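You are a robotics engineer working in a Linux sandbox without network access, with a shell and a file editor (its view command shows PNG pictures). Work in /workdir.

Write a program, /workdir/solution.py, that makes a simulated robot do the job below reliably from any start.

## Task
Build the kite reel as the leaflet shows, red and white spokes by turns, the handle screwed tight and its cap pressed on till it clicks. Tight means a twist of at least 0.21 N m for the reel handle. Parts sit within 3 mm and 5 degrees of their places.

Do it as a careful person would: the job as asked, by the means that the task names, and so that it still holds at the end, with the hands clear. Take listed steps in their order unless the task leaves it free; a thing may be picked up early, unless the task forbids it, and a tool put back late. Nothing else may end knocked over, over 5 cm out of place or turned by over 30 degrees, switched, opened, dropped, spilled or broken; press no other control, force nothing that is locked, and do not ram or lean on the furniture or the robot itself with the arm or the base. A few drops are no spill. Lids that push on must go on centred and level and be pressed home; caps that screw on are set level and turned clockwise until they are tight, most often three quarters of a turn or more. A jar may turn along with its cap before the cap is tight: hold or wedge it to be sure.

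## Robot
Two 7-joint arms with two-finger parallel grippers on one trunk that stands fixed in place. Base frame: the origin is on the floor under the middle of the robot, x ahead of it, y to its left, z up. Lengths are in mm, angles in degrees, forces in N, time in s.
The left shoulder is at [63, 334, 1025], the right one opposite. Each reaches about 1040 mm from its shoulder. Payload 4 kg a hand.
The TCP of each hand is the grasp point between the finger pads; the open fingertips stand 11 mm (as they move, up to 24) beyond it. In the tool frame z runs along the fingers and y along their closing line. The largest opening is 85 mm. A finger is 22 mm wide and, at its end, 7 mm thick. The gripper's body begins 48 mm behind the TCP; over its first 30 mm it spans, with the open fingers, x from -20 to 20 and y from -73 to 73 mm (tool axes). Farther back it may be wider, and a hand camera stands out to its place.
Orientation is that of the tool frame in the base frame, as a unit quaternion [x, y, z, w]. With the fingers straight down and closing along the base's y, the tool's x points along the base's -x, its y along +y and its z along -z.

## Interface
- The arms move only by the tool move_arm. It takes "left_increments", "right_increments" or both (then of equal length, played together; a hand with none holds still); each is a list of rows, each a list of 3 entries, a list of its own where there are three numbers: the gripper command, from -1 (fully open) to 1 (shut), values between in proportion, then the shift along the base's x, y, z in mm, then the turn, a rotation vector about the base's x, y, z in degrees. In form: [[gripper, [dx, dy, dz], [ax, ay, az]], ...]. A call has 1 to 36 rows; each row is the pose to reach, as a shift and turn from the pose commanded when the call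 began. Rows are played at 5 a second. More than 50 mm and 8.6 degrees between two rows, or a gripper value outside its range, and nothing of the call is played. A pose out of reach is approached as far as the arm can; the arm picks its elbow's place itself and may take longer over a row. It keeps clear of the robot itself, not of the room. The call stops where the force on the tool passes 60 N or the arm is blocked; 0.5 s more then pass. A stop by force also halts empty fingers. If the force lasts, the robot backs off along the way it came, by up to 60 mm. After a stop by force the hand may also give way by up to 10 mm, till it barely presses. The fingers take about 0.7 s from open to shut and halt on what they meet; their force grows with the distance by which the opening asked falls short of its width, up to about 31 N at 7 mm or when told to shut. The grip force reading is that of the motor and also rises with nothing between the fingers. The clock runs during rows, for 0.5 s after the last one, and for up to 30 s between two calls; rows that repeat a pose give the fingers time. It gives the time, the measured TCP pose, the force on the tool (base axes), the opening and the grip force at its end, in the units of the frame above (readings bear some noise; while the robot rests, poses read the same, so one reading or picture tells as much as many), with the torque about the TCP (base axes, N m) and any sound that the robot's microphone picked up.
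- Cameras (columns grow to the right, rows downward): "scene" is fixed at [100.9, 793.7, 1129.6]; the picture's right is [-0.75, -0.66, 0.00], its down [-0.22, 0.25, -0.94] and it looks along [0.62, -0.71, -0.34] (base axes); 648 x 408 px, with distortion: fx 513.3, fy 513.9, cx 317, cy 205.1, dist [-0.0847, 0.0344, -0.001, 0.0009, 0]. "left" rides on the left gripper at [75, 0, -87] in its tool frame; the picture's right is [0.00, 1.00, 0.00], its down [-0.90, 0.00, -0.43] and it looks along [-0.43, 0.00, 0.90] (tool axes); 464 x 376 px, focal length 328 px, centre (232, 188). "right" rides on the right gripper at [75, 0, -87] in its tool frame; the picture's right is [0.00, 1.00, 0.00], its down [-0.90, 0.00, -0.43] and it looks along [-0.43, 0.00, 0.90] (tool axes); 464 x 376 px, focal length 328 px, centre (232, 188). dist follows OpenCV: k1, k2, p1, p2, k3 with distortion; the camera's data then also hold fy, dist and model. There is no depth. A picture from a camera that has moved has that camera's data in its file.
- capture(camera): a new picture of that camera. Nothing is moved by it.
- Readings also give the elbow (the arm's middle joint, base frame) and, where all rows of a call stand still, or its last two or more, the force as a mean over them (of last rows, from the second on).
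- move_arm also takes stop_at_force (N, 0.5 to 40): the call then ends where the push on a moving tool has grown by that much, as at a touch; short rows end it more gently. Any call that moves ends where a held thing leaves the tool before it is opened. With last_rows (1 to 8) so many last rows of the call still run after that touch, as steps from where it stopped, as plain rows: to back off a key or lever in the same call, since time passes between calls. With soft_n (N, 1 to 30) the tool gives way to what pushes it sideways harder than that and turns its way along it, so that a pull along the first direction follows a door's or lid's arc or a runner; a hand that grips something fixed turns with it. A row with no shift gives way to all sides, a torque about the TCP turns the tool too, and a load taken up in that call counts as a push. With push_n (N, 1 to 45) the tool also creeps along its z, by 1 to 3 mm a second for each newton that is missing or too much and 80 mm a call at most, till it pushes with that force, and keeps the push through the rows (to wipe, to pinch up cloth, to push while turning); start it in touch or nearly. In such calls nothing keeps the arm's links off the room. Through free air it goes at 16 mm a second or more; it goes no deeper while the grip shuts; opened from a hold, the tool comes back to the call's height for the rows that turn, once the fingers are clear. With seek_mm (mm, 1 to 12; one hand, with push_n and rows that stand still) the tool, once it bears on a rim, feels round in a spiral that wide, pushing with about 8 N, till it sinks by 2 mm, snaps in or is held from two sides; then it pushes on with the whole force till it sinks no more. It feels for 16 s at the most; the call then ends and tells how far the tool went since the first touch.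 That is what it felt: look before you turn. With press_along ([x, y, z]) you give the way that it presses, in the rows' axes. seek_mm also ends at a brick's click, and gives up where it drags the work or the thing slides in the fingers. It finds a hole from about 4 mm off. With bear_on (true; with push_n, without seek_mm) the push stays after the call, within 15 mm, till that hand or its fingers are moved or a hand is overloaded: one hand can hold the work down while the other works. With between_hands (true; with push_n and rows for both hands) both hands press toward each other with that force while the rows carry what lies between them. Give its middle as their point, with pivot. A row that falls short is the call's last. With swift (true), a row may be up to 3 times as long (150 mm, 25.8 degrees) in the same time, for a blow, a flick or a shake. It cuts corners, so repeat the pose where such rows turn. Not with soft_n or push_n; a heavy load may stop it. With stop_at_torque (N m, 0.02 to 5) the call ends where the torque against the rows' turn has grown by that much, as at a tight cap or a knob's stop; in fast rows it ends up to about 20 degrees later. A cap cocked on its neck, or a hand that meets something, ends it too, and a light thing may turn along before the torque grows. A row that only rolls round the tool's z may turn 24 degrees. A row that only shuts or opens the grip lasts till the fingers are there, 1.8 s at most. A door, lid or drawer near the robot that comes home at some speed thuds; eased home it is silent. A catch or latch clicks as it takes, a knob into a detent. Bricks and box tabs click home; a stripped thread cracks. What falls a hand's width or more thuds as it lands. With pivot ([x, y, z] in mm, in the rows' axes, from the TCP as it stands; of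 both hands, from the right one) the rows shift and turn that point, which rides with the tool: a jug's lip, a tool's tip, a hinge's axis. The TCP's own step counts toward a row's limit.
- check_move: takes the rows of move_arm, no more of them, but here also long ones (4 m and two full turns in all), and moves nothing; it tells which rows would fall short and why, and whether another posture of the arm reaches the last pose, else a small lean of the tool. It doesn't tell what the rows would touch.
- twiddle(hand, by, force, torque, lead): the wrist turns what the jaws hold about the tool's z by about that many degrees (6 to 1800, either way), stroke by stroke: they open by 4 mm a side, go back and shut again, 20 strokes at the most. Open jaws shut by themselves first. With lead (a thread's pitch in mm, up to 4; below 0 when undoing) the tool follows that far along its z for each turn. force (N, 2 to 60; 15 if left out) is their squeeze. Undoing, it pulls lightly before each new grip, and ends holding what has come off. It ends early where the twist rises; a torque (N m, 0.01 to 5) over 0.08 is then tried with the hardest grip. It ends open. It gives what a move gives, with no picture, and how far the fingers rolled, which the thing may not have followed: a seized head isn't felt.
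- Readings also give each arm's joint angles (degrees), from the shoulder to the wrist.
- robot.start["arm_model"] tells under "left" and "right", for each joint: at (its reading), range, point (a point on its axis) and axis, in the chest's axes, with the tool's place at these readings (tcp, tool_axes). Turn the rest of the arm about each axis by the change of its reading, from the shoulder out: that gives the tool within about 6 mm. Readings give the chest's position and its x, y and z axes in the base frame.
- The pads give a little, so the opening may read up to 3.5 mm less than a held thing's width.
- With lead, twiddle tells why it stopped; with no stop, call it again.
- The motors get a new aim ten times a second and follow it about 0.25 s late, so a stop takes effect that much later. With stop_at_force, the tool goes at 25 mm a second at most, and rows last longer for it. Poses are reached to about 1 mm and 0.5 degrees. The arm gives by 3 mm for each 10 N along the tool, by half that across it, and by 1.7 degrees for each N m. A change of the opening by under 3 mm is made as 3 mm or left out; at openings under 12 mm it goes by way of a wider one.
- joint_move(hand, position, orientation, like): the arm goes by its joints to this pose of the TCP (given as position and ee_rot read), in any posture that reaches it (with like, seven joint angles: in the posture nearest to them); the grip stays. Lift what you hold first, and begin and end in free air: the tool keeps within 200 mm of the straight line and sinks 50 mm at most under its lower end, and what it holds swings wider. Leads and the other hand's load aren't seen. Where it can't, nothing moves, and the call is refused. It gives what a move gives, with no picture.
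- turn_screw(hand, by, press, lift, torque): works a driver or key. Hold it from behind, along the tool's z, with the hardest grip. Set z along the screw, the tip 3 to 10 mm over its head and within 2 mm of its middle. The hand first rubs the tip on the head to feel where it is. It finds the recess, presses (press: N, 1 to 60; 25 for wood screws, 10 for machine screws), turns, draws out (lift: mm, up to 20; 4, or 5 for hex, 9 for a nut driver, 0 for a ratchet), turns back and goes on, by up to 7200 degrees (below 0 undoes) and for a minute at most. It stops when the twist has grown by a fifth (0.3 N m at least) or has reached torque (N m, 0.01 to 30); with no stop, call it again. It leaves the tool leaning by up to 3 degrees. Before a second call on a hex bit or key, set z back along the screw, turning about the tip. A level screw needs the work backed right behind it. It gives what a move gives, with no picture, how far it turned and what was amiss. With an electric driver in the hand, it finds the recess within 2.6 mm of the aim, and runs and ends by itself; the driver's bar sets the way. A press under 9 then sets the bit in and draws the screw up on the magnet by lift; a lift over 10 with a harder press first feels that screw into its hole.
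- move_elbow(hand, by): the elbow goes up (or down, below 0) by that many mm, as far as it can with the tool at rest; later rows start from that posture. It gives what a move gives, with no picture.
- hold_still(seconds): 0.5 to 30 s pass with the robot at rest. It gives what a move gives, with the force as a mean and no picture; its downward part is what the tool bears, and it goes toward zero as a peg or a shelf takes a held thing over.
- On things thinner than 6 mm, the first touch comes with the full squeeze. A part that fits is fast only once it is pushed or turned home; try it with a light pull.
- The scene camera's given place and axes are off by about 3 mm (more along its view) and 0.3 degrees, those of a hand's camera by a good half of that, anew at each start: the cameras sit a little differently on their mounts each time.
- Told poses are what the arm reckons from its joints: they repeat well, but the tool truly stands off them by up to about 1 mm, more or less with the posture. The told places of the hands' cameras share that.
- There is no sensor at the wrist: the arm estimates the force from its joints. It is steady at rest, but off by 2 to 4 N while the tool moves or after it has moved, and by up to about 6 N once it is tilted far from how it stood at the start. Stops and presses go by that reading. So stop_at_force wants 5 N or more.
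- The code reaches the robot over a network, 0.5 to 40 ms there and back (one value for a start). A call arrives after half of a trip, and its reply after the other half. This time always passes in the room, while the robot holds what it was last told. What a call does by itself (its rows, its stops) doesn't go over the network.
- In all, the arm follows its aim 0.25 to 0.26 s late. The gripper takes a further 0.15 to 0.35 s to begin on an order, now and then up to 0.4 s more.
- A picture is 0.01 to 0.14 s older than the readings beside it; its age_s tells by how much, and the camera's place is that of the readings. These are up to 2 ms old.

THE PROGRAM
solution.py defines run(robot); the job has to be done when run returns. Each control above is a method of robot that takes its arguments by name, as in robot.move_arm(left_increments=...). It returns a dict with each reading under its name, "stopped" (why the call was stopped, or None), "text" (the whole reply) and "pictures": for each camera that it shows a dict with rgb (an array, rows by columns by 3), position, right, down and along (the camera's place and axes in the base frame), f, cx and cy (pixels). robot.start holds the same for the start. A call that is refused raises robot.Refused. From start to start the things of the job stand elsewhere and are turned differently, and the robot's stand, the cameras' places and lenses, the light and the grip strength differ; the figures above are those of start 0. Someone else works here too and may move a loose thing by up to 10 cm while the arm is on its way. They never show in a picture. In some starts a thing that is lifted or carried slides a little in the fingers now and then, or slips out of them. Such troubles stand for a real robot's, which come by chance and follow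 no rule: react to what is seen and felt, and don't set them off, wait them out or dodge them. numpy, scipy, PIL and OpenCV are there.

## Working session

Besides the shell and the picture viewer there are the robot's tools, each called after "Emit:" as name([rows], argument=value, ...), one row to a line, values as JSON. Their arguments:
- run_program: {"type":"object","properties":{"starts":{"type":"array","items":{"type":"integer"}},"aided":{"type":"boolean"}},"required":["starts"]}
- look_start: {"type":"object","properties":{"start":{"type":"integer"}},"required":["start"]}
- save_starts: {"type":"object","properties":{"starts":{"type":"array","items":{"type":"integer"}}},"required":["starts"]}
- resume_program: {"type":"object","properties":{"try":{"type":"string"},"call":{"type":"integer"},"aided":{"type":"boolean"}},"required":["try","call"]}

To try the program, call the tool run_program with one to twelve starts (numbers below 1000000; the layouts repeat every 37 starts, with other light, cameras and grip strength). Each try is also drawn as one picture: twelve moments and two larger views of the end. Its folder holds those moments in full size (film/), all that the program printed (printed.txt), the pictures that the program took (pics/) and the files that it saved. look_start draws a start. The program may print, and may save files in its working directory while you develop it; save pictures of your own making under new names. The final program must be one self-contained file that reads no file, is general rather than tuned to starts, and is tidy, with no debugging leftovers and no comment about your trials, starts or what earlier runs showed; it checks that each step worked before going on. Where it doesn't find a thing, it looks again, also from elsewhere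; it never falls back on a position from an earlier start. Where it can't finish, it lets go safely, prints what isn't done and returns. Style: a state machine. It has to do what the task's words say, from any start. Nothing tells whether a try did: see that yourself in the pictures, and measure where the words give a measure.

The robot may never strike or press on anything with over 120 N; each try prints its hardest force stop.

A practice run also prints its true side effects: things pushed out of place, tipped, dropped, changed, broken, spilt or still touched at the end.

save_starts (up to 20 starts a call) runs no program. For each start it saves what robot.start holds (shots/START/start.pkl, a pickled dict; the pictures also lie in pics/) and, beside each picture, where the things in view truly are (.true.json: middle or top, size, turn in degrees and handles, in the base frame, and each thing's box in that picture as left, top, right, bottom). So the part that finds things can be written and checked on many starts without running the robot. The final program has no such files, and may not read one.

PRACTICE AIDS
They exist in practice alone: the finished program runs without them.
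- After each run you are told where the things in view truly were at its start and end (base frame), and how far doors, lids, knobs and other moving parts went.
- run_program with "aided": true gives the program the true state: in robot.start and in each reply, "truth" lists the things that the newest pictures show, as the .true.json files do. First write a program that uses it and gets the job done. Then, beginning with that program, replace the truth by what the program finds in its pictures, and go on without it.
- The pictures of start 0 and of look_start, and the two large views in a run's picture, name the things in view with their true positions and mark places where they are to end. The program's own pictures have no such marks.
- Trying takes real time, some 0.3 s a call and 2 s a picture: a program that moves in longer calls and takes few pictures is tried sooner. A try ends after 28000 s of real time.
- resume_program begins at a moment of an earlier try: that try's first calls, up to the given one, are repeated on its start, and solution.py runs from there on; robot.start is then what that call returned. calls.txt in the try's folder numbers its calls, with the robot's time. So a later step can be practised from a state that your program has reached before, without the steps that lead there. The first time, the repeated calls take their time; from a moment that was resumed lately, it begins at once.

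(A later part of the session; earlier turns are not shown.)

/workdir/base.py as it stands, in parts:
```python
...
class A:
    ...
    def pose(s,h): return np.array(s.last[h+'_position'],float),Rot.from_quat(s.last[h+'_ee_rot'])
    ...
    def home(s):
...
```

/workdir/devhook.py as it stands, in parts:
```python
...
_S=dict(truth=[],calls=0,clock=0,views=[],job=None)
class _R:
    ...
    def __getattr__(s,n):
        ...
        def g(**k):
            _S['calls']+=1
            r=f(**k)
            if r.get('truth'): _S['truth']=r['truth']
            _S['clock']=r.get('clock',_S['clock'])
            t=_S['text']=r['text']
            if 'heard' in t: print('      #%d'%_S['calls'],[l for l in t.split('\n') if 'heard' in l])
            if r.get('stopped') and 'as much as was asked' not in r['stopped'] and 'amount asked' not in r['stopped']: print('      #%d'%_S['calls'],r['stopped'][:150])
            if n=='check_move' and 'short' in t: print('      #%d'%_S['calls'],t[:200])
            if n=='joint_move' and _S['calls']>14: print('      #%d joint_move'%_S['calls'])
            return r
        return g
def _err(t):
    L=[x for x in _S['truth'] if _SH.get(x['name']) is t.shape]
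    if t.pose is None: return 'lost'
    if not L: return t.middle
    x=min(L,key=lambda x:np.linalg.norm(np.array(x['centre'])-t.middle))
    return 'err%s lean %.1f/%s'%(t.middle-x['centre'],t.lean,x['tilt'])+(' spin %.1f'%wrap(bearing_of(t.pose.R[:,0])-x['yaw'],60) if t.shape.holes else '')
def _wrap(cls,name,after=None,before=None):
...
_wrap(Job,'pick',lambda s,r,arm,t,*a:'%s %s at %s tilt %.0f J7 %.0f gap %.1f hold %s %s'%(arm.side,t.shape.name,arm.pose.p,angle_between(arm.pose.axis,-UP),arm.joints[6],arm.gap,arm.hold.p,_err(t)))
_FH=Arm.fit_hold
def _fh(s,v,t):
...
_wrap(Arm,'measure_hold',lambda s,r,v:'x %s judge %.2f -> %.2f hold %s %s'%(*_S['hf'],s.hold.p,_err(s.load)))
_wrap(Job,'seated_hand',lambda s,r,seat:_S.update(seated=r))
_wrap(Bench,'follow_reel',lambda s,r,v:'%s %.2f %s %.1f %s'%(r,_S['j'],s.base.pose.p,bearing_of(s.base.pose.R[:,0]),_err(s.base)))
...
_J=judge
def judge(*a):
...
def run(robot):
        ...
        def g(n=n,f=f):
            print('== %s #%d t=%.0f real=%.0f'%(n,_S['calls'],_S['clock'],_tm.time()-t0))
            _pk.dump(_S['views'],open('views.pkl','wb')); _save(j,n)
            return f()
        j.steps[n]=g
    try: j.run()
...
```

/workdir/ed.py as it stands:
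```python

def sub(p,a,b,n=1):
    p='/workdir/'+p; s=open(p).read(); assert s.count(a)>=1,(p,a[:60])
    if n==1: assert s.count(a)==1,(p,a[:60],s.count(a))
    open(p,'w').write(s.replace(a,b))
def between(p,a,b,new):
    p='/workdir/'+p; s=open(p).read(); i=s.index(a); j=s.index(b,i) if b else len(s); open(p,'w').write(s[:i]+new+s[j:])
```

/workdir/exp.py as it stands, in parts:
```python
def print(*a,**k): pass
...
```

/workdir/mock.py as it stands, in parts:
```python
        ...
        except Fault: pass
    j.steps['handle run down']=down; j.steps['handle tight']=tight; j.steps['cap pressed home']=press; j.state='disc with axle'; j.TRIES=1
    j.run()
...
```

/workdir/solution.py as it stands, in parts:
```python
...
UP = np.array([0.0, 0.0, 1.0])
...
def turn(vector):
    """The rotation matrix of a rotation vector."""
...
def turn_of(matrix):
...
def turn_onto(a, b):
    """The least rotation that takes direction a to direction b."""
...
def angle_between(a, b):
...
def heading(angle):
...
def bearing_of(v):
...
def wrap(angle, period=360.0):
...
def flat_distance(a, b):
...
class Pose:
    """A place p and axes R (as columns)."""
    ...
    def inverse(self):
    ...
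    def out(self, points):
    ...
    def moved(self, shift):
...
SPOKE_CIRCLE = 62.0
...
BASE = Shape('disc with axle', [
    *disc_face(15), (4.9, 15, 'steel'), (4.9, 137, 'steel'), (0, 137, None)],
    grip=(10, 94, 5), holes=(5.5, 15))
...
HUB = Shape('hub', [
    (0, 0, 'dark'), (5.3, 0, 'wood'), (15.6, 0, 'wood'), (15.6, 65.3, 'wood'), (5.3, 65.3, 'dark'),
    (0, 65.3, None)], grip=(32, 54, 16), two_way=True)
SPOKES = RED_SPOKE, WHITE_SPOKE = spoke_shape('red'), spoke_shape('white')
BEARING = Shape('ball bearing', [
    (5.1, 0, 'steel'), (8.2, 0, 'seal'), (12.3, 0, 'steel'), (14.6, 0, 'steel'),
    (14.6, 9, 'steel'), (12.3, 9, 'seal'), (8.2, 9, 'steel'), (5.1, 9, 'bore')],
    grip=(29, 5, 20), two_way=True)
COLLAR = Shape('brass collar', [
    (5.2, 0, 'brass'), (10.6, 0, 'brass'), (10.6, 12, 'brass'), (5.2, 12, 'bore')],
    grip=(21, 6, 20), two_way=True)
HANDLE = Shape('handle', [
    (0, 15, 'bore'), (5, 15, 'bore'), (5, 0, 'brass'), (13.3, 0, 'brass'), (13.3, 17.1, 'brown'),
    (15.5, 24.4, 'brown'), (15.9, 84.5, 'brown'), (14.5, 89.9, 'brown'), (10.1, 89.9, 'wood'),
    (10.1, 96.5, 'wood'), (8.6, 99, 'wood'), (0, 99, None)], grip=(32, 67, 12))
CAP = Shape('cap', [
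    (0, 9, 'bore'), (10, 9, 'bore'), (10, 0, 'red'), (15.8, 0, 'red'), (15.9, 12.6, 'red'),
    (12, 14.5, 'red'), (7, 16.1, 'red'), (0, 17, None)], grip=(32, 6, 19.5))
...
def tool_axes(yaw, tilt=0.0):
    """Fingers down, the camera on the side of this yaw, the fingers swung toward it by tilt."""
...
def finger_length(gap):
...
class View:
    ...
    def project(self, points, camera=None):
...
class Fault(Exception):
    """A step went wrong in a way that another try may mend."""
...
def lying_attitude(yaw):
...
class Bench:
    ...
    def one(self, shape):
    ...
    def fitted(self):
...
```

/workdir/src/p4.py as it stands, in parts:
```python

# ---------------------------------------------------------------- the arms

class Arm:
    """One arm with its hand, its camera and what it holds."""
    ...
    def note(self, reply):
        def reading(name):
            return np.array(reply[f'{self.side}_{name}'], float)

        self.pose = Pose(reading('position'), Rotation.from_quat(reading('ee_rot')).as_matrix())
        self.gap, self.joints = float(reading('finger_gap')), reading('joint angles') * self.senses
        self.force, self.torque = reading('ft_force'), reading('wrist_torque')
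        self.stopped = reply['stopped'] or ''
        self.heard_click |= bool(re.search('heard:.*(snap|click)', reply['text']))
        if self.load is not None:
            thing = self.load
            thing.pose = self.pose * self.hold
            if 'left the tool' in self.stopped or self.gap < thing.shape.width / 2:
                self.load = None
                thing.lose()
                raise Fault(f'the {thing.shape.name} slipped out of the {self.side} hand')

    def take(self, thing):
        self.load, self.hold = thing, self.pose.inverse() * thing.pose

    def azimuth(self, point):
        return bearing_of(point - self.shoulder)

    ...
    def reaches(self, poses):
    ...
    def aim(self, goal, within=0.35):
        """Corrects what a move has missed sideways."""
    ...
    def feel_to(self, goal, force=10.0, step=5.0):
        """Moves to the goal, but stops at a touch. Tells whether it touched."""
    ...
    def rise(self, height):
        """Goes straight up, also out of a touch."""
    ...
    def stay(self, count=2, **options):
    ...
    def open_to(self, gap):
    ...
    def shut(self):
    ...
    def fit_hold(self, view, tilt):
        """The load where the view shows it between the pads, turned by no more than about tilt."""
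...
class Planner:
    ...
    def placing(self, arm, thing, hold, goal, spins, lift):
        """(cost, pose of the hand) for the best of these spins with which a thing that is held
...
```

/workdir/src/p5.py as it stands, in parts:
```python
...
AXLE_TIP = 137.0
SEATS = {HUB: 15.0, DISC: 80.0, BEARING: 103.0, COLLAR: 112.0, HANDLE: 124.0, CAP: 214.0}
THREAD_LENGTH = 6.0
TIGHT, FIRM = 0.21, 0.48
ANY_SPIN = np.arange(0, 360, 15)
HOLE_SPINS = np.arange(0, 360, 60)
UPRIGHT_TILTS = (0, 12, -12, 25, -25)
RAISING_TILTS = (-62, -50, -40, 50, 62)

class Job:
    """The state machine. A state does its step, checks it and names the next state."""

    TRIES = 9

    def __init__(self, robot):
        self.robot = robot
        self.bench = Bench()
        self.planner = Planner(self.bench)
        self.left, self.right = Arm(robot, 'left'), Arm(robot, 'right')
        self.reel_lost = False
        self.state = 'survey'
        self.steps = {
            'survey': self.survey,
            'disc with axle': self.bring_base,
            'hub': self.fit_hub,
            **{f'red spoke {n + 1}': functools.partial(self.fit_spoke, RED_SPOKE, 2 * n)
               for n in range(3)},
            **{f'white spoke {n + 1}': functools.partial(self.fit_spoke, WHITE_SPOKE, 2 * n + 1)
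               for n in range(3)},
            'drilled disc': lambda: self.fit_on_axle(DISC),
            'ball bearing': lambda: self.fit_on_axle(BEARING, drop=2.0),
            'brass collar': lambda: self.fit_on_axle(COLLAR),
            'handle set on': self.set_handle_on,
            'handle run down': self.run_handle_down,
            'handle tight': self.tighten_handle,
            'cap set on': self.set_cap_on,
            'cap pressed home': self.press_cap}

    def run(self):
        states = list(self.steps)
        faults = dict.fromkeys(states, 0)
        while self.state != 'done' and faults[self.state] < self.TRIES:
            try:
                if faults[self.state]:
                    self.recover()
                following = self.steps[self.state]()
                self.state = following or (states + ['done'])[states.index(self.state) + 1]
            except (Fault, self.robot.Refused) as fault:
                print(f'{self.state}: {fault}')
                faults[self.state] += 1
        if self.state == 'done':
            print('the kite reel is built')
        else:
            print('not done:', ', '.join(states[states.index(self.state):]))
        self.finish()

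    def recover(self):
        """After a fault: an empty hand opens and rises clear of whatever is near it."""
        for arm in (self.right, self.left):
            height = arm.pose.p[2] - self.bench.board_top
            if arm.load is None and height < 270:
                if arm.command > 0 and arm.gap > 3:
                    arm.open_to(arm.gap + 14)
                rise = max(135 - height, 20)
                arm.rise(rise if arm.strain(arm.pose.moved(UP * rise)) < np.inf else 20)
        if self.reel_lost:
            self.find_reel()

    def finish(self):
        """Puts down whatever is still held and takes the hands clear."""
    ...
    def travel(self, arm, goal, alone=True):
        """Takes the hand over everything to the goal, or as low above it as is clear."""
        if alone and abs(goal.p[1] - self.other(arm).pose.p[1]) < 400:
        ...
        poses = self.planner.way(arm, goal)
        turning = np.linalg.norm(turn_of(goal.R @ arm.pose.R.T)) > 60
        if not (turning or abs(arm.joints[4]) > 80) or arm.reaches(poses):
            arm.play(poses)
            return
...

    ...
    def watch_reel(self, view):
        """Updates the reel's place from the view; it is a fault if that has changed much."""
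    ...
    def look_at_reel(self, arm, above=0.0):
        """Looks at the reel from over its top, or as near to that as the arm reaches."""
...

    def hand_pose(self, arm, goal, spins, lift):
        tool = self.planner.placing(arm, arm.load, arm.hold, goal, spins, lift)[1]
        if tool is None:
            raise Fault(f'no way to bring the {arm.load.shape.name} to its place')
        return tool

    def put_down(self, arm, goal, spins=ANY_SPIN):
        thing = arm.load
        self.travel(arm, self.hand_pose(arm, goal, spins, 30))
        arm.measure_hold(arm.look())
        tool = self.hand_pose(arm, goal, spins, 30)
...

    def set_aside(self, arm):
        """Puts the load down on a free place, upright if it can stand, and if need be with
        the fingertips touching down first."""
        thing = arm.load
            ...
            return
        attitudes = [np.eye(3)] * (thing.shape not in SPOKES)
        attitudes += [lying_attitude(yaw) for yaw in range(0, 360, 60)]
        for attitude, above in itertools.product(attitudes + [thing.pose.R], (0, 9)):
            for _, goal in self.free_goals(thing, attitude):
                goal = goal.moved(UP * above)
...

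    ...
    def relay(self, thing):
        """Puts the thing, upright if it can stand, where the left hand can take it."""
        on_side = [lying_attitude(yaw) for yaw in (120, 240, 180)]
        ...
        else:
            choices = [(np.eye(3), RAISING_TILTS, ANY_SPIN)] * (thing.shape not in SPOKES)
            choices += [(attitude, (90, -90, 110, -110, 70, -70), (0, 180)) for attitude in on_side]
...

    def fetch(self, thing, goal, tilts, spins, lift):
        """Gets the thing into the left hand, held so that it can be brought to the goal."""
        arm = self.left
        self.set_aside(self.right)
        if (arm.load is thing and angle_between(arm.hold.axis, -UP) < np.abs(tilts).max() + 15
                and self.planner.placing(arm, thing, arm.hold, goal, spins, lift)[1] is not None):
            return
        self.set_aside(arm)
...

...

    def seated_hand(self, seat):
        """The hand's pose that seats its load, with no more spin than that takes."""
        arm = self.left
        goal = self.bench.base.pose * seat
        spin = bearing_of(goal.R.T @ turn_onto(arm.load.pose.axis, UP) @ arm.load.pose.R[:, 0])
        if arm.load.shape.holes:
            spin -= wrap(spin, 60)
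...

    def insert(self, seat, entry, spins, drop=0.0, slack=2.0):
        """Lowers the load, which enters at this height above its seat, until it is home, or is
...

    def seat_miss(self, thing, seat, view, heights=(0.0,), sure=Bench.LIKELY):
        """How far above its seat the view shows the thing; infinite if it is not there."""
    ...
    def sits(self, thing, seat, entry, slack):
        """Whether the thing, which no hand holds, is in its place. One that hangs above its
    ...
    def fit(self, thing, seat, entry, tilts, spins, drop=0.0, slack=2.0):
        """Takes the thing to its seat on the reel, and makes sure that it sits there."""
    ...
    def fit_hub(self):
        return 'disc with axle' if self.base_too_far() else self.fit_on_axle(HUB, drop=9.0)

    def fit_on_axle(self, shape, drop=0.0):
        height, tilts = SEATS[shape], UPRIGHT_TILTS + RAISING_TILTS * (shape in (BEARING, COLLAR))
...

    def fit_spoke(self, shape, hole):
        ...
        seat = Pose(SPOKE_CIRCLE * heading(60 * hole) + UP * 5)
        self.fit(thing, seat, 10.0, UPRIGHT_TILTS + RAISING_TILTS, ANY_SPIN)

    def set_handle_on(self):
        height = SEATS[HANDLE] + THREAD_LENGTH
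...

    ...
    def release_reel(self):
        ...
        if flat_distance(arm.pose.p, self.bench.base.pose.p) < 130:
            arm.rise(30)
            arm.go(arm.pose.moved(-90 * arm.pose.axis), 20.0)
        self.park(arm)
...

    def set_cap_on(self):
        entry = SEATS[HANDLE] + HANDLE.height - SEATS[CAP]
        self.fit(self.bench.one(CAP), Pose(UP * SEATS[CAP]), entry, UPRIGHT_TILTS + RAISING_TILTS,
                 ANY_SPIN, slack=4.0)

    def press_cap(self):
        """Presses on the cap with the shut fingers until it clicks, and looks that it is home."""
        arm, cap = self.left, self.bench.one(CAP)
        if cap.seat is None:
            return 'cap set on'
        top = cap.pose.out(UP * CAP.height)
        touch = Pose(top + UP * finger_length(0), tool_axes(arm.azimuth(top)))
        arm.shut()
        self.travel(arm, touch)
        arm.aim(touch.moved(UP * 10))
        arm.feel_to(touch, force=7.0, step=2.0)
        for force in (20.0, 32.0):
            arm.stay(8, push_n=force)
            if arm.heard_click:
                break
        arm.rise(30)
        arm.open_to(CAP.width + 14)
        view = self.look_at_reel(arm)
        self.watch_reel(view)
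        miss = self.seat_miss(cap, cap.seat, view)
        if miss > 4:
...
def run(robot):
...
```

```bash
cd /workdir && cat > e1.py <<'E'
from ed import *
between('src/p4.py','        thing = self.load\n        sideways','\n\n# ------','''        thing = self.load
        sideways = angle_between(self.hold.axis, -UP) > 35
        best = max(judge([view], thing, []), 0.14)
        for tilt in (0.2,) if thing.shape is CAP else (0.2, 5.0) if sideways else (5.0,):
            slid = self.fit_hold(view, tilt)
            shift = np.linalg.norm(view.project(slid.skin) - view.project(thing.skin), axis=1).mean()
            score = judge([view], slid, [])
            if shift > 2.0 and score > 1.1 * best:
                thing.pose = slid.pose
                self.take(thing)
            best = max(best, score)
''')
P='src/p5.py'
sub(P,'''        turning = np.linalg.norm(turn_of(goal.R @ arm.pose.R.T)) > 60
        if not (turning or abs(arm.joints[4]) > 80) or arm.reaches(poses):
''','''        doubtful = np.linalg.norm(turn_of(goal.R @ arm.pose.R.T)) > 60 or abs(arm.joints[4]) > 80
        flipped = arm.joints[5] < 0 and flat_distance(goal.p, arm.pose.p) > 30
        if not flipped and (not doubtful or arm.reaches(poses)):
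''')
sub(P,'''        attitudes = [np.eye(3)] * (thing.shape not in SPOKES)
        attitudes += [lying_attitude(yaw) for yaw in range(0, 360, 60)]
        for attitude, above in itertools.product(attitudes + [thing.pose.R], (0, 9)):
''','''        attitudes = [np.eye(3), *map(lying_attitude, range(0, 360, 60)), thing.pose.R]
        for attitude, above in itertools.product(attitudes, (0, 9)):
''')
sub(P,'''Puts the load down on a free place, upright if it can stand, and if need be with
        the fingertips touching down first.''','''Puts the load down on a free place: upright if that can be done, and if need be with
        the fingertips touching down first.''')
sub(P,'''Puts the thing, upright if it can stand, where the left hand can take it.''','''Stands the thing up where the left hand can take it, or lays it down on the way to that.''')
sub(P,'''[(np.eye(3), RAISING_TILTS, ANY_SPIN)] * (thing.shape not in SPOKES)''','''[(np.eye(3), RAISING_TILTS, ANY_SPIN)]''')
sub(P,'''self.fit(thing, seat, 10.0, UPRIGHT_TILTS + RAISING_TILTS, ANY_SPIN)''','''self.fit(thing, seat, 10.0, UPRIGHT_TILTS, ANY_SPIN)''')
sub(P,'''        arm = self.left
        for _ in range(3):
            goal = (self.bench.base.pose * seat).moved(UP * drop)
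            tool = self.hand_pose(arm, goal, spins, height - drop)
''','''        arm = self.left
        for _ in range(3):
            goal = (self.bench.base.pose * seat).moved(UP * drop)
            tool = self.hand_pose(arm, goal, spins, height - drop)
''')
between(P,'    def hand_pose(','    def put_down','''    def hand_pose(self, arm, goal, spins, lift):
        """The hand's pose that has its load at the goal. Once over that, the load keeps its spin."""
        over = flat_distance(arm.load.pose.p, goal.p) < 20 and arm.load.lean < 20
        for choice in [[arm.spin_at(goal)]] * over + [spins]:
            tool = self.planner.placing(arm, arm.load, arm.hold, goal, choice, lift)[1]
            if tool is not None:
                return tool
        raise Fault(f'no way to bring the {arm.load.shape.name} to its place')

''')
between(P,'    def seated_hand(','    def insert(','''    def seated_hand(self, seat):
        """The hand's pose that seats its load, with no more spin than that takes."""
        arm, goal = self.left, self.bench.base.pose * seat
        return goal * Pose([0, 0, 0], turn([0, 0, arm.spin_at(goal)])) * arm.hold.inverse()

''')
sub('src/p4.py','''    def azimuth(self, point):''','''    def spin_at(self, goal):
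        """The spin about the goal's axis that is nearest to the load's own and suits its holes."""
        load = self.load.pose
        spin = bearing_of(goal.R.T @ turn_onto(load.axis, goal.axis) @ load.R[:, 0])
        return spin - wrap(spin, 60) if self.load.shape.holes else spin

    def azimuth(self, point):''')
sub(P,'''self.fit_on_axle(HUB, drop=9.0)''','''self.fit_on_axle(HUB, 9.0, 8.0)''')
between(P,'    def fit_on_axle(','    def set_handle_on','''    def fit_on_axle(self, shape, drop=0.0, slack=2.0):
        height, tilts = SEATS[shape], UPRIGHT_TILTS + RAISING_TILTS * (shape in (BEARING, COLLAR))
        self.fit(self.bench.one(shape), Pose(UP * height), AXLE_TIP - height, tilts,
                 HOLE_SPINS if shape.holes else ANY_SPIN, drop, slack)

    def spoke_in(self, hole):
        return next((thing for thing in self.bench.fitted()
                     if flat_distance(thing.seat.p, spoke_seat(hole).p) < 1), None)

    def fit_spoke(self, shape, hole):
        if self.spoke_in(hole) is None:
            loose = [thing for thing in self.bench.things if thing.shape is shape and thing.seat is None]
            thing = min(loose, key=lambda thing: -1 if thing is self.left.load or thing.pose is None
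                        else flat_distance(thing.middle, self.bench.base.middle))
            self.fit(thing, spoke_seat(hole), SPOKE_ENTRY, UPRIGHT_TILTS, ANY_SPIN)

    def check_spokes(self):
        """Makes sure that no spoke has been knocked out, before the drilled disc covers them."""
        view = self.look_at_reel(self.left)
        self.watch_reel(view)
        for hole in range(6):
            thing, seat = self.spoke_in(hole), spoke_seat(hole)
            if thing is None or (self.seat_miss(thing, seat, view) > 3
                                 and not self.sits(thing, seat, SPOKE_ENTRY, 3.0)):
                return 'red spoke 1'
        return None

''')
sub(P,'''               for n in range(3)},
            'drilled disc\'''','''               for n in range(3)},
            'all spokes checked': self.check_spokes,
            'drilled disc\'''')
sub(P,'''THREAD_LENGTH = 6.0
''','''SPOKE_ENTRY, THREAD_LENGTH, CAP_BEAD = 10.0, 6.0, 1.5
''')
sub(P,'''

class Job:''','''

def spoke_seat(hole):
    return Pose(SPOKE_CIRCLE * heading(60 * hole) + UP * (BASE.holes[1] - SPOKE_ENTRY))


class Job:''')
between(P,'    def set_cap_on(','        arm.rise(30)\n        arm.open_to(CAP','''    def set_cap_on(self):
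        """Lets the cap down onto the bead of the handle's peg."""
        height = SEATS[CAP] + CAP_BEAD
        self.fit(self.bench.one(CAP), Pose(UP * height), SEATS[HANDLE] + HANDLE.height - height,
                 UPRIGHT_TILTS + RAISING_TILTS, ANY_SPIN, drop=3.0)

    def press_cap(self):
        """Presses on the cap with the shut fingers until it clicks, and looks that it is home."""
        arm, cap = self.left, self.bench.one(CAP)
        if cap.seat is None:
            return 'cap set on'
        top = cap.pose.out(UP * CAP.height)
        touch = Pose(top + UP * finger_length(0), tool_axes(arm.azimuth(top)))
        arm.shut()
        self.travel(arm, touch)
        arm.aim(touch.moved(UP * 10))
        arm.feel_to(touch.moved(UP * 3), force=7.0, step=2.0)
        for force in (22.0, 33.0):
            arm.stay(12, push_n=force)
            if arm.heard_click:
                break
''')
sub(P,'miss = self.seat_miss(cap, cap.seat, view)','miss = self.seat_miss(cap, Pose(UP * SEATS[CAP]), view)')

# dev hook
D='devhook.py'
between(D,'_FH=Arm.fit_hold','_wrap(Job,\'seated_hand\'','''_MH=Arm.measure_hold
def _mh(s,v):
    h=s.hold; j0=_J([v],s.load,[]); _MH(s,v)
    print('   #%d measure_hold judge %.2f -> %.2f turn %.1f hold %s %s'%(_S['calls'],j0,_J([v],s.load,[]),angle_between(h.axis,s.hold.axis),s.hold.p,_err(s.load)))
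Arm.measure_hold=_mh
''')
sub(D,'''            _S['calls']+=1
            r=f(**k)
''','''            _S['calls']+=1
            r=_inject(f,k) if n=='move_arm' and _S.get('drop') else f(**k)
''')
sub(D,'''def _err(t):''','''_INJ=dict(@INJ@)
def _inject(f,k):
    arm,share=_S.pop('drop'); key=arm.side+'_increments'; rows=k[key]; i=min(int(share*len(rows)),len(rows)-1)
    o=1-2*min(arm.gap+12,85)/85.3
    rows=[[1.0 if n<i else o,*r[1:]] for n,r in enumerate((rows+rows[-1:]*3)[:min(i+4,36)])]
    f(**{key:rows}); r=f(**{key:[[1.0,[0,0,0],[0,0,0]]]*2}); _S['calls']+=1
    print('   INJECTED drop of',arm.load.shape.name,'at',r[arm.side+'_position'],'row',i)
    r['stopped']='the held thing left the tool'
    return r
_PL=Arm.play
def _pl(s,poses):
    if s.load is not None and len(poses)>4 and s.load.shape is not BASE:
        rng=_S.setdefault('rng',np.random.default_rng(int(abs(s.pose.p.sum())*1000)))
        name=s.load.shape.name.split()[-1]; cnt=_S.setdefault('cnt',{})
        if cnt.get(name,0)<_INJ.get(name,(0,0))[1] and rng.random()<_INJ[name][0] and flat_distance(poses[-1].p,s.pose.p)>25:
            cnt[name]=cnt.get(name,0)+1; _S['drop']=(s,rng.random()*0.75)
    _PL(s,poses)
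Arm.play=_pl
def _err(t):''')
E
python3 e1.py; cat > build.sh <<'E'
cd /workdir; if [ "$1" = final ]; then cat src/p[0-9].py > solution.py; else (cat src/p[0-9].py; sed "s/@INJ@/$1/" devhook.py) > solution.py; fi; python3 -c "exec(open('solution.py').read())"
E
sh build.sh "spoke=(0.4,2)"; python3 t.py | cut -c1-40,150-; python3 mock.py 0 10 30
```

```text
032_start67 185 white spoke j0 0.56 lean -0.83 -0.18]
032_start67 207 white spoke j0 0.35 lean -0.39]
032_start67 210 white spoke j0 0.36 lean.12]
032_start67 220 white spoke j0 0.47 lean.1 ]
032_start67 224 white spoke j0 0.22 lean-7.04  0.79]
032_start67 227 white spoke j0 0.17 lean.92  0.04 -0.55]
023_start39 176 white spoke j0 0.58 lean.39 -0.12]
023_start39 195 white spoke j0 0.50 lean]
032_start47 297 handle j0 0.20 lean 0.1/1 ]
032_start51 295 handle j0 0.53 lean 0.5/21]
032_start56 278 handle j0 0.52 lean 90.03  0.11]
032_start56 299 handle j0 0.73 lean 0.2/25]
032_start59 268 handle j0 0.27 lean 0.4/16]Traceback (most recent call last):
  File "/workdir/mock.py", line 73, in <module>
    j.run()
    ~~~~~^^
  File "<string>", line 1223, in run
  File "<string>", line 1764, in set_handle_on
  File "<string>", line 1704, in fit
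  File "<string>", line 1601, in fetch
  File "<string>", line 1582, in relay
  File "<string>", line 1516, in put_down
  File "<string>", line 1506, in hand_pose
TypeError: can't multiply sequence by non-int of type 'numpy.bool'
```

```bash
cd /workdir && cat > e1.py <<'E'
from ed import *
P='src/p5.py'
sub(P,'''        over = flat_distance(arm.load.pose.p, goal.p) < 20 and arm.load.lean < 20
        for choice in [[arm.spin_at(goal)]] * over + [spins]:
''','''        load = arm.load.pose
        over = flat_distance(load.p, goal.p) < 20 and angle_between(load.axis, goal.axis) < 20
        for choice in ([arm.spin_at(goal)], spins) if over else (spins,):
''')
between(P,'    def run(self):','    def recover(','''    def run(self):
        states = list(self.steps)
        tries, faulted = dict.fromkeys(states, 0), False
        while self.state != 'done' and tries[self.state] < self.TRIES:
            tries[self.state] += 1
            try:
                if faulted:
                    self.recover()
                following = self.steps[self.state]()
                self.state = following or (states + ['done'])[states.index(self.state) + 1]
                faulted = False
            except self.mishaps as fault:
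                print(f'{self.state}: {fault}')
                faulted = True
        if self.state == 'done':
            print('the kite reel is built')
        else:
            print('not done:', ', '.join(states[states.index(self.state):]))
        self.finish()

''')
sub(P,'except (Fault, self.robot.Refused) as fault:','except self.mishaps as fault:')
sub(P,'''        self.reel_lost = False
        self.state = 'survey\'''','''        self.mishaps = (Fault, robot.Refused, ValueError, LookupError, AttributeError, cv2.error)
        self.reel_lost = False
        self.state = 'survey\'''')
sub(P,'TRIES = 9','TRIES = 12')
sub('devhook.py','''            return f()
''','''            try: return f()
            except (Fault,robot.Refused): raise
            except Exception: print(_tb.format_exc()); raise
''')
sub('mock.py',"j.state='disc with axle'; j.TRIES=1","j.state='disc with axle'; j.TRIES=2")
E
python3 e1.py; sh build.sh "spoke=(0.4,2)"; python3 mock.py 0 10 30 2 3 33 35
```

```text
the kite reel is built
0 t=394 cpu=22 [633. 148. 744.] r:handle(28)[ 81. -30.  60. 132.] r>[ 74. -60.  78. -39.] rhold100[56. 55. 68. 69.] l:cap(12)
the kite reel is built
10 t=429 cpu=23 [632. 109. 744.] l:disc(25) r:handle(28)[  83.   35.   53. -122.] r>[63. 53. 88. 42.] rhold98[64. 57. 66. 65.] r:cap(24) r>[80. -0. 48. 20.]
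the kite reel is built
30 t=436 cpu=18 [634. 130. 744.] l:BASE(12) l:disc(12) r:handle(28)[ 48. -16.  87. 149.] r>[61. 54. 88. 43.] rhold99[60. 56. 67. 67.] l:cap(12)
the kite reel is built
2 t=423 cpu=22 [638. 119. 744.] l:disc(12) r:handle(14)[  66.   16.   60. -110.] r>[59. 54. 88. 44.] rhold98[61. 56. 67. 66.] r:cap(0) r>[75. -0. 50. 23.]
the kite reel is built
3 t=433 cpu=24 [638. 120. 744.] l:disc(25) r:handle(28)[ 92. -48.  21.  78.] r>[60. 54. 88. 43.] rhold98[60. 56. 67. 67.] r:cap(0) r>[77. -0. 50. 20.]
the kite reel is built
33 t=437 cpu=26 [619. 110. 744.] l:BASE(12) l:disc(12) r:handle(28)[ 65. -30.  65. 121.] r>[62. 53. 88. 42.] rhold99[66. 57. 66. 63.] r:cap(0) r>[79. -0. 48. 15.]
the kite reel is built
35 t=437 cpu=29 [634. 130. 744.] l:BASE(0) l:disc(12) r:handle(28)[  36.   25.   85. -124.] r>[60. 54. 88. 43.] rhold99[59. 56. 67. 67.] r:cap(0) r>[77. -0. 49. 26.]
```

```bash
cd /workdir && cat > e1.py <<'E'
from ed import *
P='src/p5.py'
sub(P,'except self.mishaps as fault:','except Exception as fault:',0)
sub(P,'''        self.mishaps = (Fault, robot.Refused, ValueError, LookupError, AttributeError, cv2.error)
''','')
E
python3 e1.py; sh build.sh "spoke=(0.22,2),hub=(0.25,1),bearing=(0.3,1),collar=(0.3,1),cap=(0.35,1),handle=(0.12,1),disc=(0.15,1)"
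```

```text
(no output)
```

Emit:
run_program(starts=[75,77,78,81,82,85,86,87,104,107,109,90], aided=true)

```text
start 75: the program ran to its end; ended at 1176 s after 701 calls; force stops 0; side effects: none; picture: runs/033_start75/film.png
truly, at the start (base frame, mm): reel disc with axle middle [638.0, 118.0, 813.0], turned -90.0 degrees; reel hub middle [529.0, 249.0, 776.0], turned -34.0 degrees; drilled reel disc middle [703.0, -100.0, 757.0], turned -94.0 degrees; ball bearing middle [615.0, 415.0, 748.0], turned 161.0 degrees; brass collar middle [551.0, 363.0, 750.0], turned -103.0 degrees; red spoke middle [656.0, 493.0, 787.0], turned -90.0 degrees; white spoke middle [656.0, 445.0, 787.0], turned -90.0 degrees; red spoke middle [655.0, 301.0, 787.0], turned -90.0 degrees; white spoke middle [655.0, 397.0, 787.0], turned -90.0 degrees; red spoke middle [655.0, 349.0, 787.0], turned -90.0 degrees; white spoke middle [654.0, 253.0, 787.0], turned -90.0 degrees; reel handle middle [695.0, -271.0, 760.0], turned 47.0 degrees; handle cap middle [626.0, -301.0, 752.0], turned 87.0 degrees; reel parts board middle [688.0, 118.0, 745.0], turned -90.0 degrees
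truly, at the end (base frame, mm): reel disc with axle middle [644.0, 122.0, 813.0], turned -97.0 degrees; reel hub middle [644.0, 123.0, 791.0], turned -40.0 degrees; drilled reel disc middle [644.0, 122.0, 837.0], turned -96.0 degrees; ball bearing middle [644.0, 122.0, 851.0], turned 128.0 degrees; brass collar middle [644.0, 122.0, 862.0], turned -125.0 degrees; red spoke middle [587.0, 98.0, 791.0], turned 7.0 degrees; white spoke middle [637.0, 61.0, 791.0], turned -157.0 degrees; white spoke middle [594.0, 160.0, 791.0], turned -157.0 degrees; red spoke middle [651.0, 184.0, 791.0], turned 172.0 degrees; white spoke middle [701.0, 147.0, 791.0], turned -113.0 degrees; reel handle middle [644.0, 122.0, 917.0], turned -52.0 degrees; handle cap middle [616.0, 76.0, 844.0], turned 124.0 degrees
#513 follow_reel True 0.85 [643.9 122.5 744. ] -36.7 err[ 0.9  0.5 -0.5] lean 0.0/0 spin 0.3
   #513 seat_miss handle 0.27 -0.6
   #513 handle_height -0.6 -0.3 free -0.28 [(-97.0, [643.0, 122.0, 813.0]), (-52.0, [643.0, 122.0, 917.0])]
== cap set on #518 t=845 real=1970
   #526 study cap err[0.2 0.5 0.5] lean 0.0/0
   #533 pick right cap at [ 625.9 -300.1  769.8] tilt 0 J7 7 gap 31.5 hold [ 0.5  0.  25.7] err[ 0.4 -0.1 -0.4] lean 0.1/0
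   #535 measure_hold judge 0.59 -> 0.59 turn 0.0 hold [ 0.5  0.  25.7] err[ 0.1 -0.  -0.1] lean 0.2/0
   #539 put_down [550.4 -27.  769.8] [550.5 -27.4 744. ]
   #539 study cap err[-0.1  0.3  0.5] lean 0.0/0
   #549 pick left cap at [551.7 -26.7 769.3] tilt 0 J7 11 gap 30.8 hold [-0.1  0.  24.8] err[0.6 0.3 0. ] lean 0.1/0
   INJECTED drop of cap at [631.0, 101.9, 1006.7] row 10
      #551 the held thing left the tool
cap set on: the cap slipped out of the left hand
== cap set on #552 t=911 real=2062
   #557 spot cap err[1.  0.6 0.7] lean 2.5/0
   #562 study cap err[0.9 0.5 1. ] lean 2.8/0
cap set on: the fingers met something above the cap
== cap set on #569 t=940 real=2105
   #575 study cap err[1.1 0.4 1.1] lean 2.3/0
cap set on: the fingers met something above the cap
== cap set on #582 t=964 real=2148
   #588 study cap err[0.9 0.4 1.4] lean 2.6/0
cap set on: the fingers met something above the cap
== cap set on #595 t=986 real=2186
   #601 study cap err[1.1 0.5 1.3] lean 2.6/0
cap set on: the fingers met something above the cap
== cap set on #608 t=1010 real=2224
   #614 study cap err[ 1.1 -0.3  1.6] lean 2.6/0
cap set on: the fingers met something above the cap
== cap set on #621 t=1033 real=2262
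   #627 study cap err[ 1.2 -0.3  1.3] lean 2.0/0
cap set on: the fingers met something above the cap
== cap set on #634 t=1056 real=2301
   #640 study cap err[ 1.3 -0.5  1.7] lean 2.0/0
cap set on: the fingers met something above the cap
== cap set on #647 t=1080 real=2350
   #653 study cap err[0.8 0.5 2. ] lean 2.3/0
cap set on: the fingers met something above the cap
== cap set on #660 t=1102 real=2386
   #666 study cap err[0.8 0.4 1.6] lean 2.5/0
cap set on: the fingers met something above the cap
== cap set on #673 t=1125 real=2417
   #679 study cap err[0.7 0.5 1.5] lean 2.3/0
cap set on: the fingers met something above the cap
== cap set on #686 t=1147 real=2445
   #692 study cap err[0.8 0.4 1. ] lean 2.7/0
cap set on: the fingers met something above the cap
not done: cap set on, cap pressed home
end #701 t=1176 real=2496

start 77: the program ran to its end; ended at 647 s after 385 calls; force stops 0; side effects: none; picture: runs/033_start77/film.png
truly, at the start (base frame, mm): reel disc with axle middle [638.0, 120.0, 813.0], turned -90.0 degrees; reel hub middle [521.0, 255.0, 776.0], turned -47.0 degrees; drilled reel disc middle [743.0, -116.0, 757.0], turned 161.0 degrees; ball bearing middle [534.0, 337.0, 748.0], turned 167.0 degrees; brass collar middle [582.0, 382.0, 750.0], turned -146.0 degrees; red spoke middle [653.0, 495.0, 787.0], turned -90.0 degrees; white spoke middle [653.0, 447.0, 787.0], turned -90.0 degrees; red spoke middle [653.0, 303.0, 787.0], turned -90.0 degrees; white spoke middle [653.0, 399.0, 787.0], turned -90.0 degrees; red spoke middle [653.0, 351.0, 787.0], turned -90.0 degrees; white spoke middle [653.0, 255.0, 787.0], turned -90.0 degrees; reel handle middle [721.0, -268.0, 760.0], turned 159.0 degrees; handle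 cap middle [624.0, -288.0, 752.0], turned -57.0 degrees; reel parts board middle [688.0, 120.0, 745.0], turned -90.0 degrees
truly, at the end (base frame, mm): reel disc with axle middle [638.0, 118.0, 813.0], turned -91.0 degrees; reel hub middle [637.0, 118.0, 791.0], turned -60.0 degrees; drilled reel disc middle [638.0, 118.0, 837.0], turned 150.0 degrees; ball bearing middle [606.0, 213.0, 748.0], turned 131.0 degrees; brass collar middle [582.0, 382.0, 750.0], turned -146.0 degrees; red spoke middle [584.0, 87.0, 791.0], turned -151.0 degrees; white spoke middle [585.0, 149.0, 791.0], turned -151.0 degrees; red spoke middle [638.0, 180.0, 791.0], turned 179.0 degrees; white spoke middle [692.0, 148.0, 791.0], turned -90.0 degrees; reel handle middle [726.0, -253.0, 760.0], turned 69.0 degrees; handle cap middle [624.0, -288.0, 752.0], turned -57.0 degrees
] tilt 0 J7 -105 gap 29.9 hold [ 0.2  0.  24.4] err[1.8 1.4 0.1] lean 0.0/0
   INJECTED drop of ball bearing at [615.7, 186.2, 877.7] row 5
      #236 the held thing left the tool
ball bearing: the ball bearing slipped out of the left hand
== ball bearing #237 t=380 real=777
   #242 spot ball bearing err[1.7 0.8 0.5] lean 0.0/0
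   #248 follow ball bearing 0.00 err[1.4 1.  0.5] lean 0.0/0
ball bearing: the ball bearing is not between the fingers
== ball bearing #250 t=406 real=833
   #255 spot ball bearing err[ 1.6 -0.9  0.5] lean 0.0/0
   #262 follow ball bearing 0.00 err[1.3 0.8 0.5] lean 0.0/0
ball bearing: the ball bearing is not between the fingers
== ball bearing #264 t=431 real=880
   #270 spot ball bearing err[ 1.7 -1.   0.5] lean 0.0/0
   #277 follow ball bearing 0.00 err[1.1 1.  0.5] lean 0.0/0
ball bearing: the ball bearing is not between the fingers
== ball bearing #279 t=456 real=928
   #285 spot ball bearing err[ 1.6 -1.1  0.5] lean 0.0/0
   #292 follow ball bearing 0.00 err[1.3 1.2 0.5] lean 0.0/0
ball bearing: the ball bearing is not between the fingers
== ball bearing #294 t=482 real=968
   #300 spot ball bearing err[ 1.7 -1.3  0.5] lean 0.0/0
   #307 follow ball bearing 0.00 err[1.3 1.1 0.5] lean 0.0/0
ball bearing: the ball bearing is not between the fingers
== ball bearing #309 t=509 real=1013
   #315 spot ball bearing err[ 1.6 -1.3  0.5] lean 0.0/0
   #322 follow ball bearing 0.00 err[1.2 1.3 0.5] lean 0.0/0
ball bearing: the ball bearing is not between the fingers
== ball bearing #324 t=536 real=1054
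   #330 spot ball bearing err[ 1.8 -1.2  0.5] lean 0.0/0
   #337 follow ball bearing 0.00 err[1.3 0.9 0.5] lean 0.0/0
ball bearing: the ball bearing is not between the fingers
== ball bearing #339 t=563 real=1098
   #345 spot ball bearing err[ 1.6 -1.   0.5] lean 0.0/0
   #352 follow ball bearing 0.00 err[1.1 0.9 0.5] lean 0.0/0
ball bearing: the ball bearing is not between the fingers
== ball bearing #354 t=589 real=1134
   #360 spot ball bearing err[ 1.6 -1.4  0.5] lean 0.0/0
   #367 follow ball bearing 0.00 err[1.3 0.7 0.5] lean 0.0/0
ball bearing: the ball bearing is not between the fingers
== ball bearing #369 t=616 real=1176
   #375 spot ball bearing err[ 1.6 -1.2  0.5] lean 0.0/0
   #382 follow ball bearing 0.00 err[1.5 1.  0.5] lean 0.0/0
ball bearing: the ball bearing is not between the fingers
not done: ball bearing, brass collar, handle set on, handle run down, handle tight, cap set on, cap pressed home
end #385 t=647 real=1228

start 78: the program ran to its end; ended at 307 s after 180 calls; force stops 0; side effects: none; picture: runs/033_start78/film.png
truly, at the start (base frame, mm): reel disc with axle middle [647.0, 115.0, 813.0], turned -89.0 degrees; reel hub middle [744.0, 340.0, 776.0], turned -130.0 degrees; drilled reel disc middle [725.0, -108.0, 757.0], turned -143.0 degrees; ball bearing middle [555.0, 344.0, 748.0], turned -46.0 degrees; brass collar middle [574.0, 430.0, 750.0], turned -89.0 degrees; red spoke middle [658.0, 491.0, 787.0], turned -89.0 degrees; white spoke middle [659.0, 443.0, 787.0], turned -89.0 degrees; red spoke middle [660.0, 299.0, 787.0], turned -89.0 degrees; white spoke middle [659.0, 395.0, 787.0], turned -89.0 degrees; red spoke middle [660.0, 347.0, 787.0], turned -89.0 degrees; white spoke middle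 [661.0, 251.0, 787.0], turned -89.0 degrees; reel handle middle [617.0, -276.0, 760.0], turned 125.0 degrees; handle cap middle [575.0, -220.0, 752.0], turned -89.0 degrees; reel parts board middle [697.0, 116.0, 745.0], turned -89.0 degrees
truly, at the end (base frame, mm): reel disc with axle middle [637.0, 54.0, 813.0], turned -83.0 degrees; reel hub middle [637.0, 54.0, 791.0], turned -154.0 degrees; drilled reel disc middle [725.0, -108.0, 757.0], turned -143.0 degrees; ball bearing middle [555.0, 344.0, 748.0], turned -46.0 degrees; brass collar middle [574.0, 430.0, 750.0], turned -89.0 degrees; red spoke middle [658.0, 491.0, 787.0], turned -89.0 degrees; white spoke middle [659.0, 443.0, 787.0], turned -89.0 degrees; red spoke middle [831.0, 173.0, 753.0], turned 2.0 degrees; white spoke middle [659.0, 395.0, 787.0], turned -89.0 degrees; red spoke middle [660.0, 347.0, 787.0], turned -89.0 degrees; white spoke middle [661.0, 251.0, 787.0], turned -89.0 degrees; reel handle middle [631.0, -267.0, 760.0], turned 34.0 degrees; handle cap middle [575.0, -220.0, 752.0], turned -89.0 degrees
truly, parts that move: meter cupboard door turns from 0 (shut) to 105 (open) degrees: 0 at the start, 0 to 0 on the way, 0 at the end
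udge 0.44 -> 0.44 turn 0.0 hold [-10.8   0.   68.7] err[-0.1  0.2  0.5] lean 0.2/0
   #55 follow_reel True 0.85 [637.1  53.9 744. ] -23.0 err[ 0.1 -0.1 -0.5] lean 0.0/0 spin -0.0
   #59 insert depth 9.2 F [-1.4 -1.3  0.1]
   #62 follow_reel True 0.88 [637.1  53.8 744.3] -22.8 err[ 0.1 -0.2 -0.2] lean 0.0/0 spin 0.2
   #62 seat_miss hub 0.93 2.1
== red spoke 1 #62 t=124 real=252
   #68 pick left red spoke at [660.6 298.7 820.8] tilt 0 J7 11 gap 17.1 hold [-0.2  0.  76.9] err[ 0.3  0.  -0.9] lean 0.1/0
   INJECTED drop of red spoke at [677.1, 163.8, 854.9] row 8
      #70 the held thing left the tool
red spoke 1: the red spoke slipped out of the left hand
== red spoke 1 #71 t=141 real=286
   #76 spot red spoke lost
   #94 spot red spoke lost
   #112 spot red spoke err[ 1.5  1.1 -0.1] lean 90.0/90
   #118 study red spoke err[ 0.3 -0.1 -0.1] lean 90.0/90
red spoke 1: no way to take the red spoke
== red spoke 1 #119 t=220 real=418
   #124 study red spoke err[ 0.4  0.1 -0.1] lean 90.0/90
red spoke 1: no way to take the red spoke
== red spoke 1 #125 t=228 real=430
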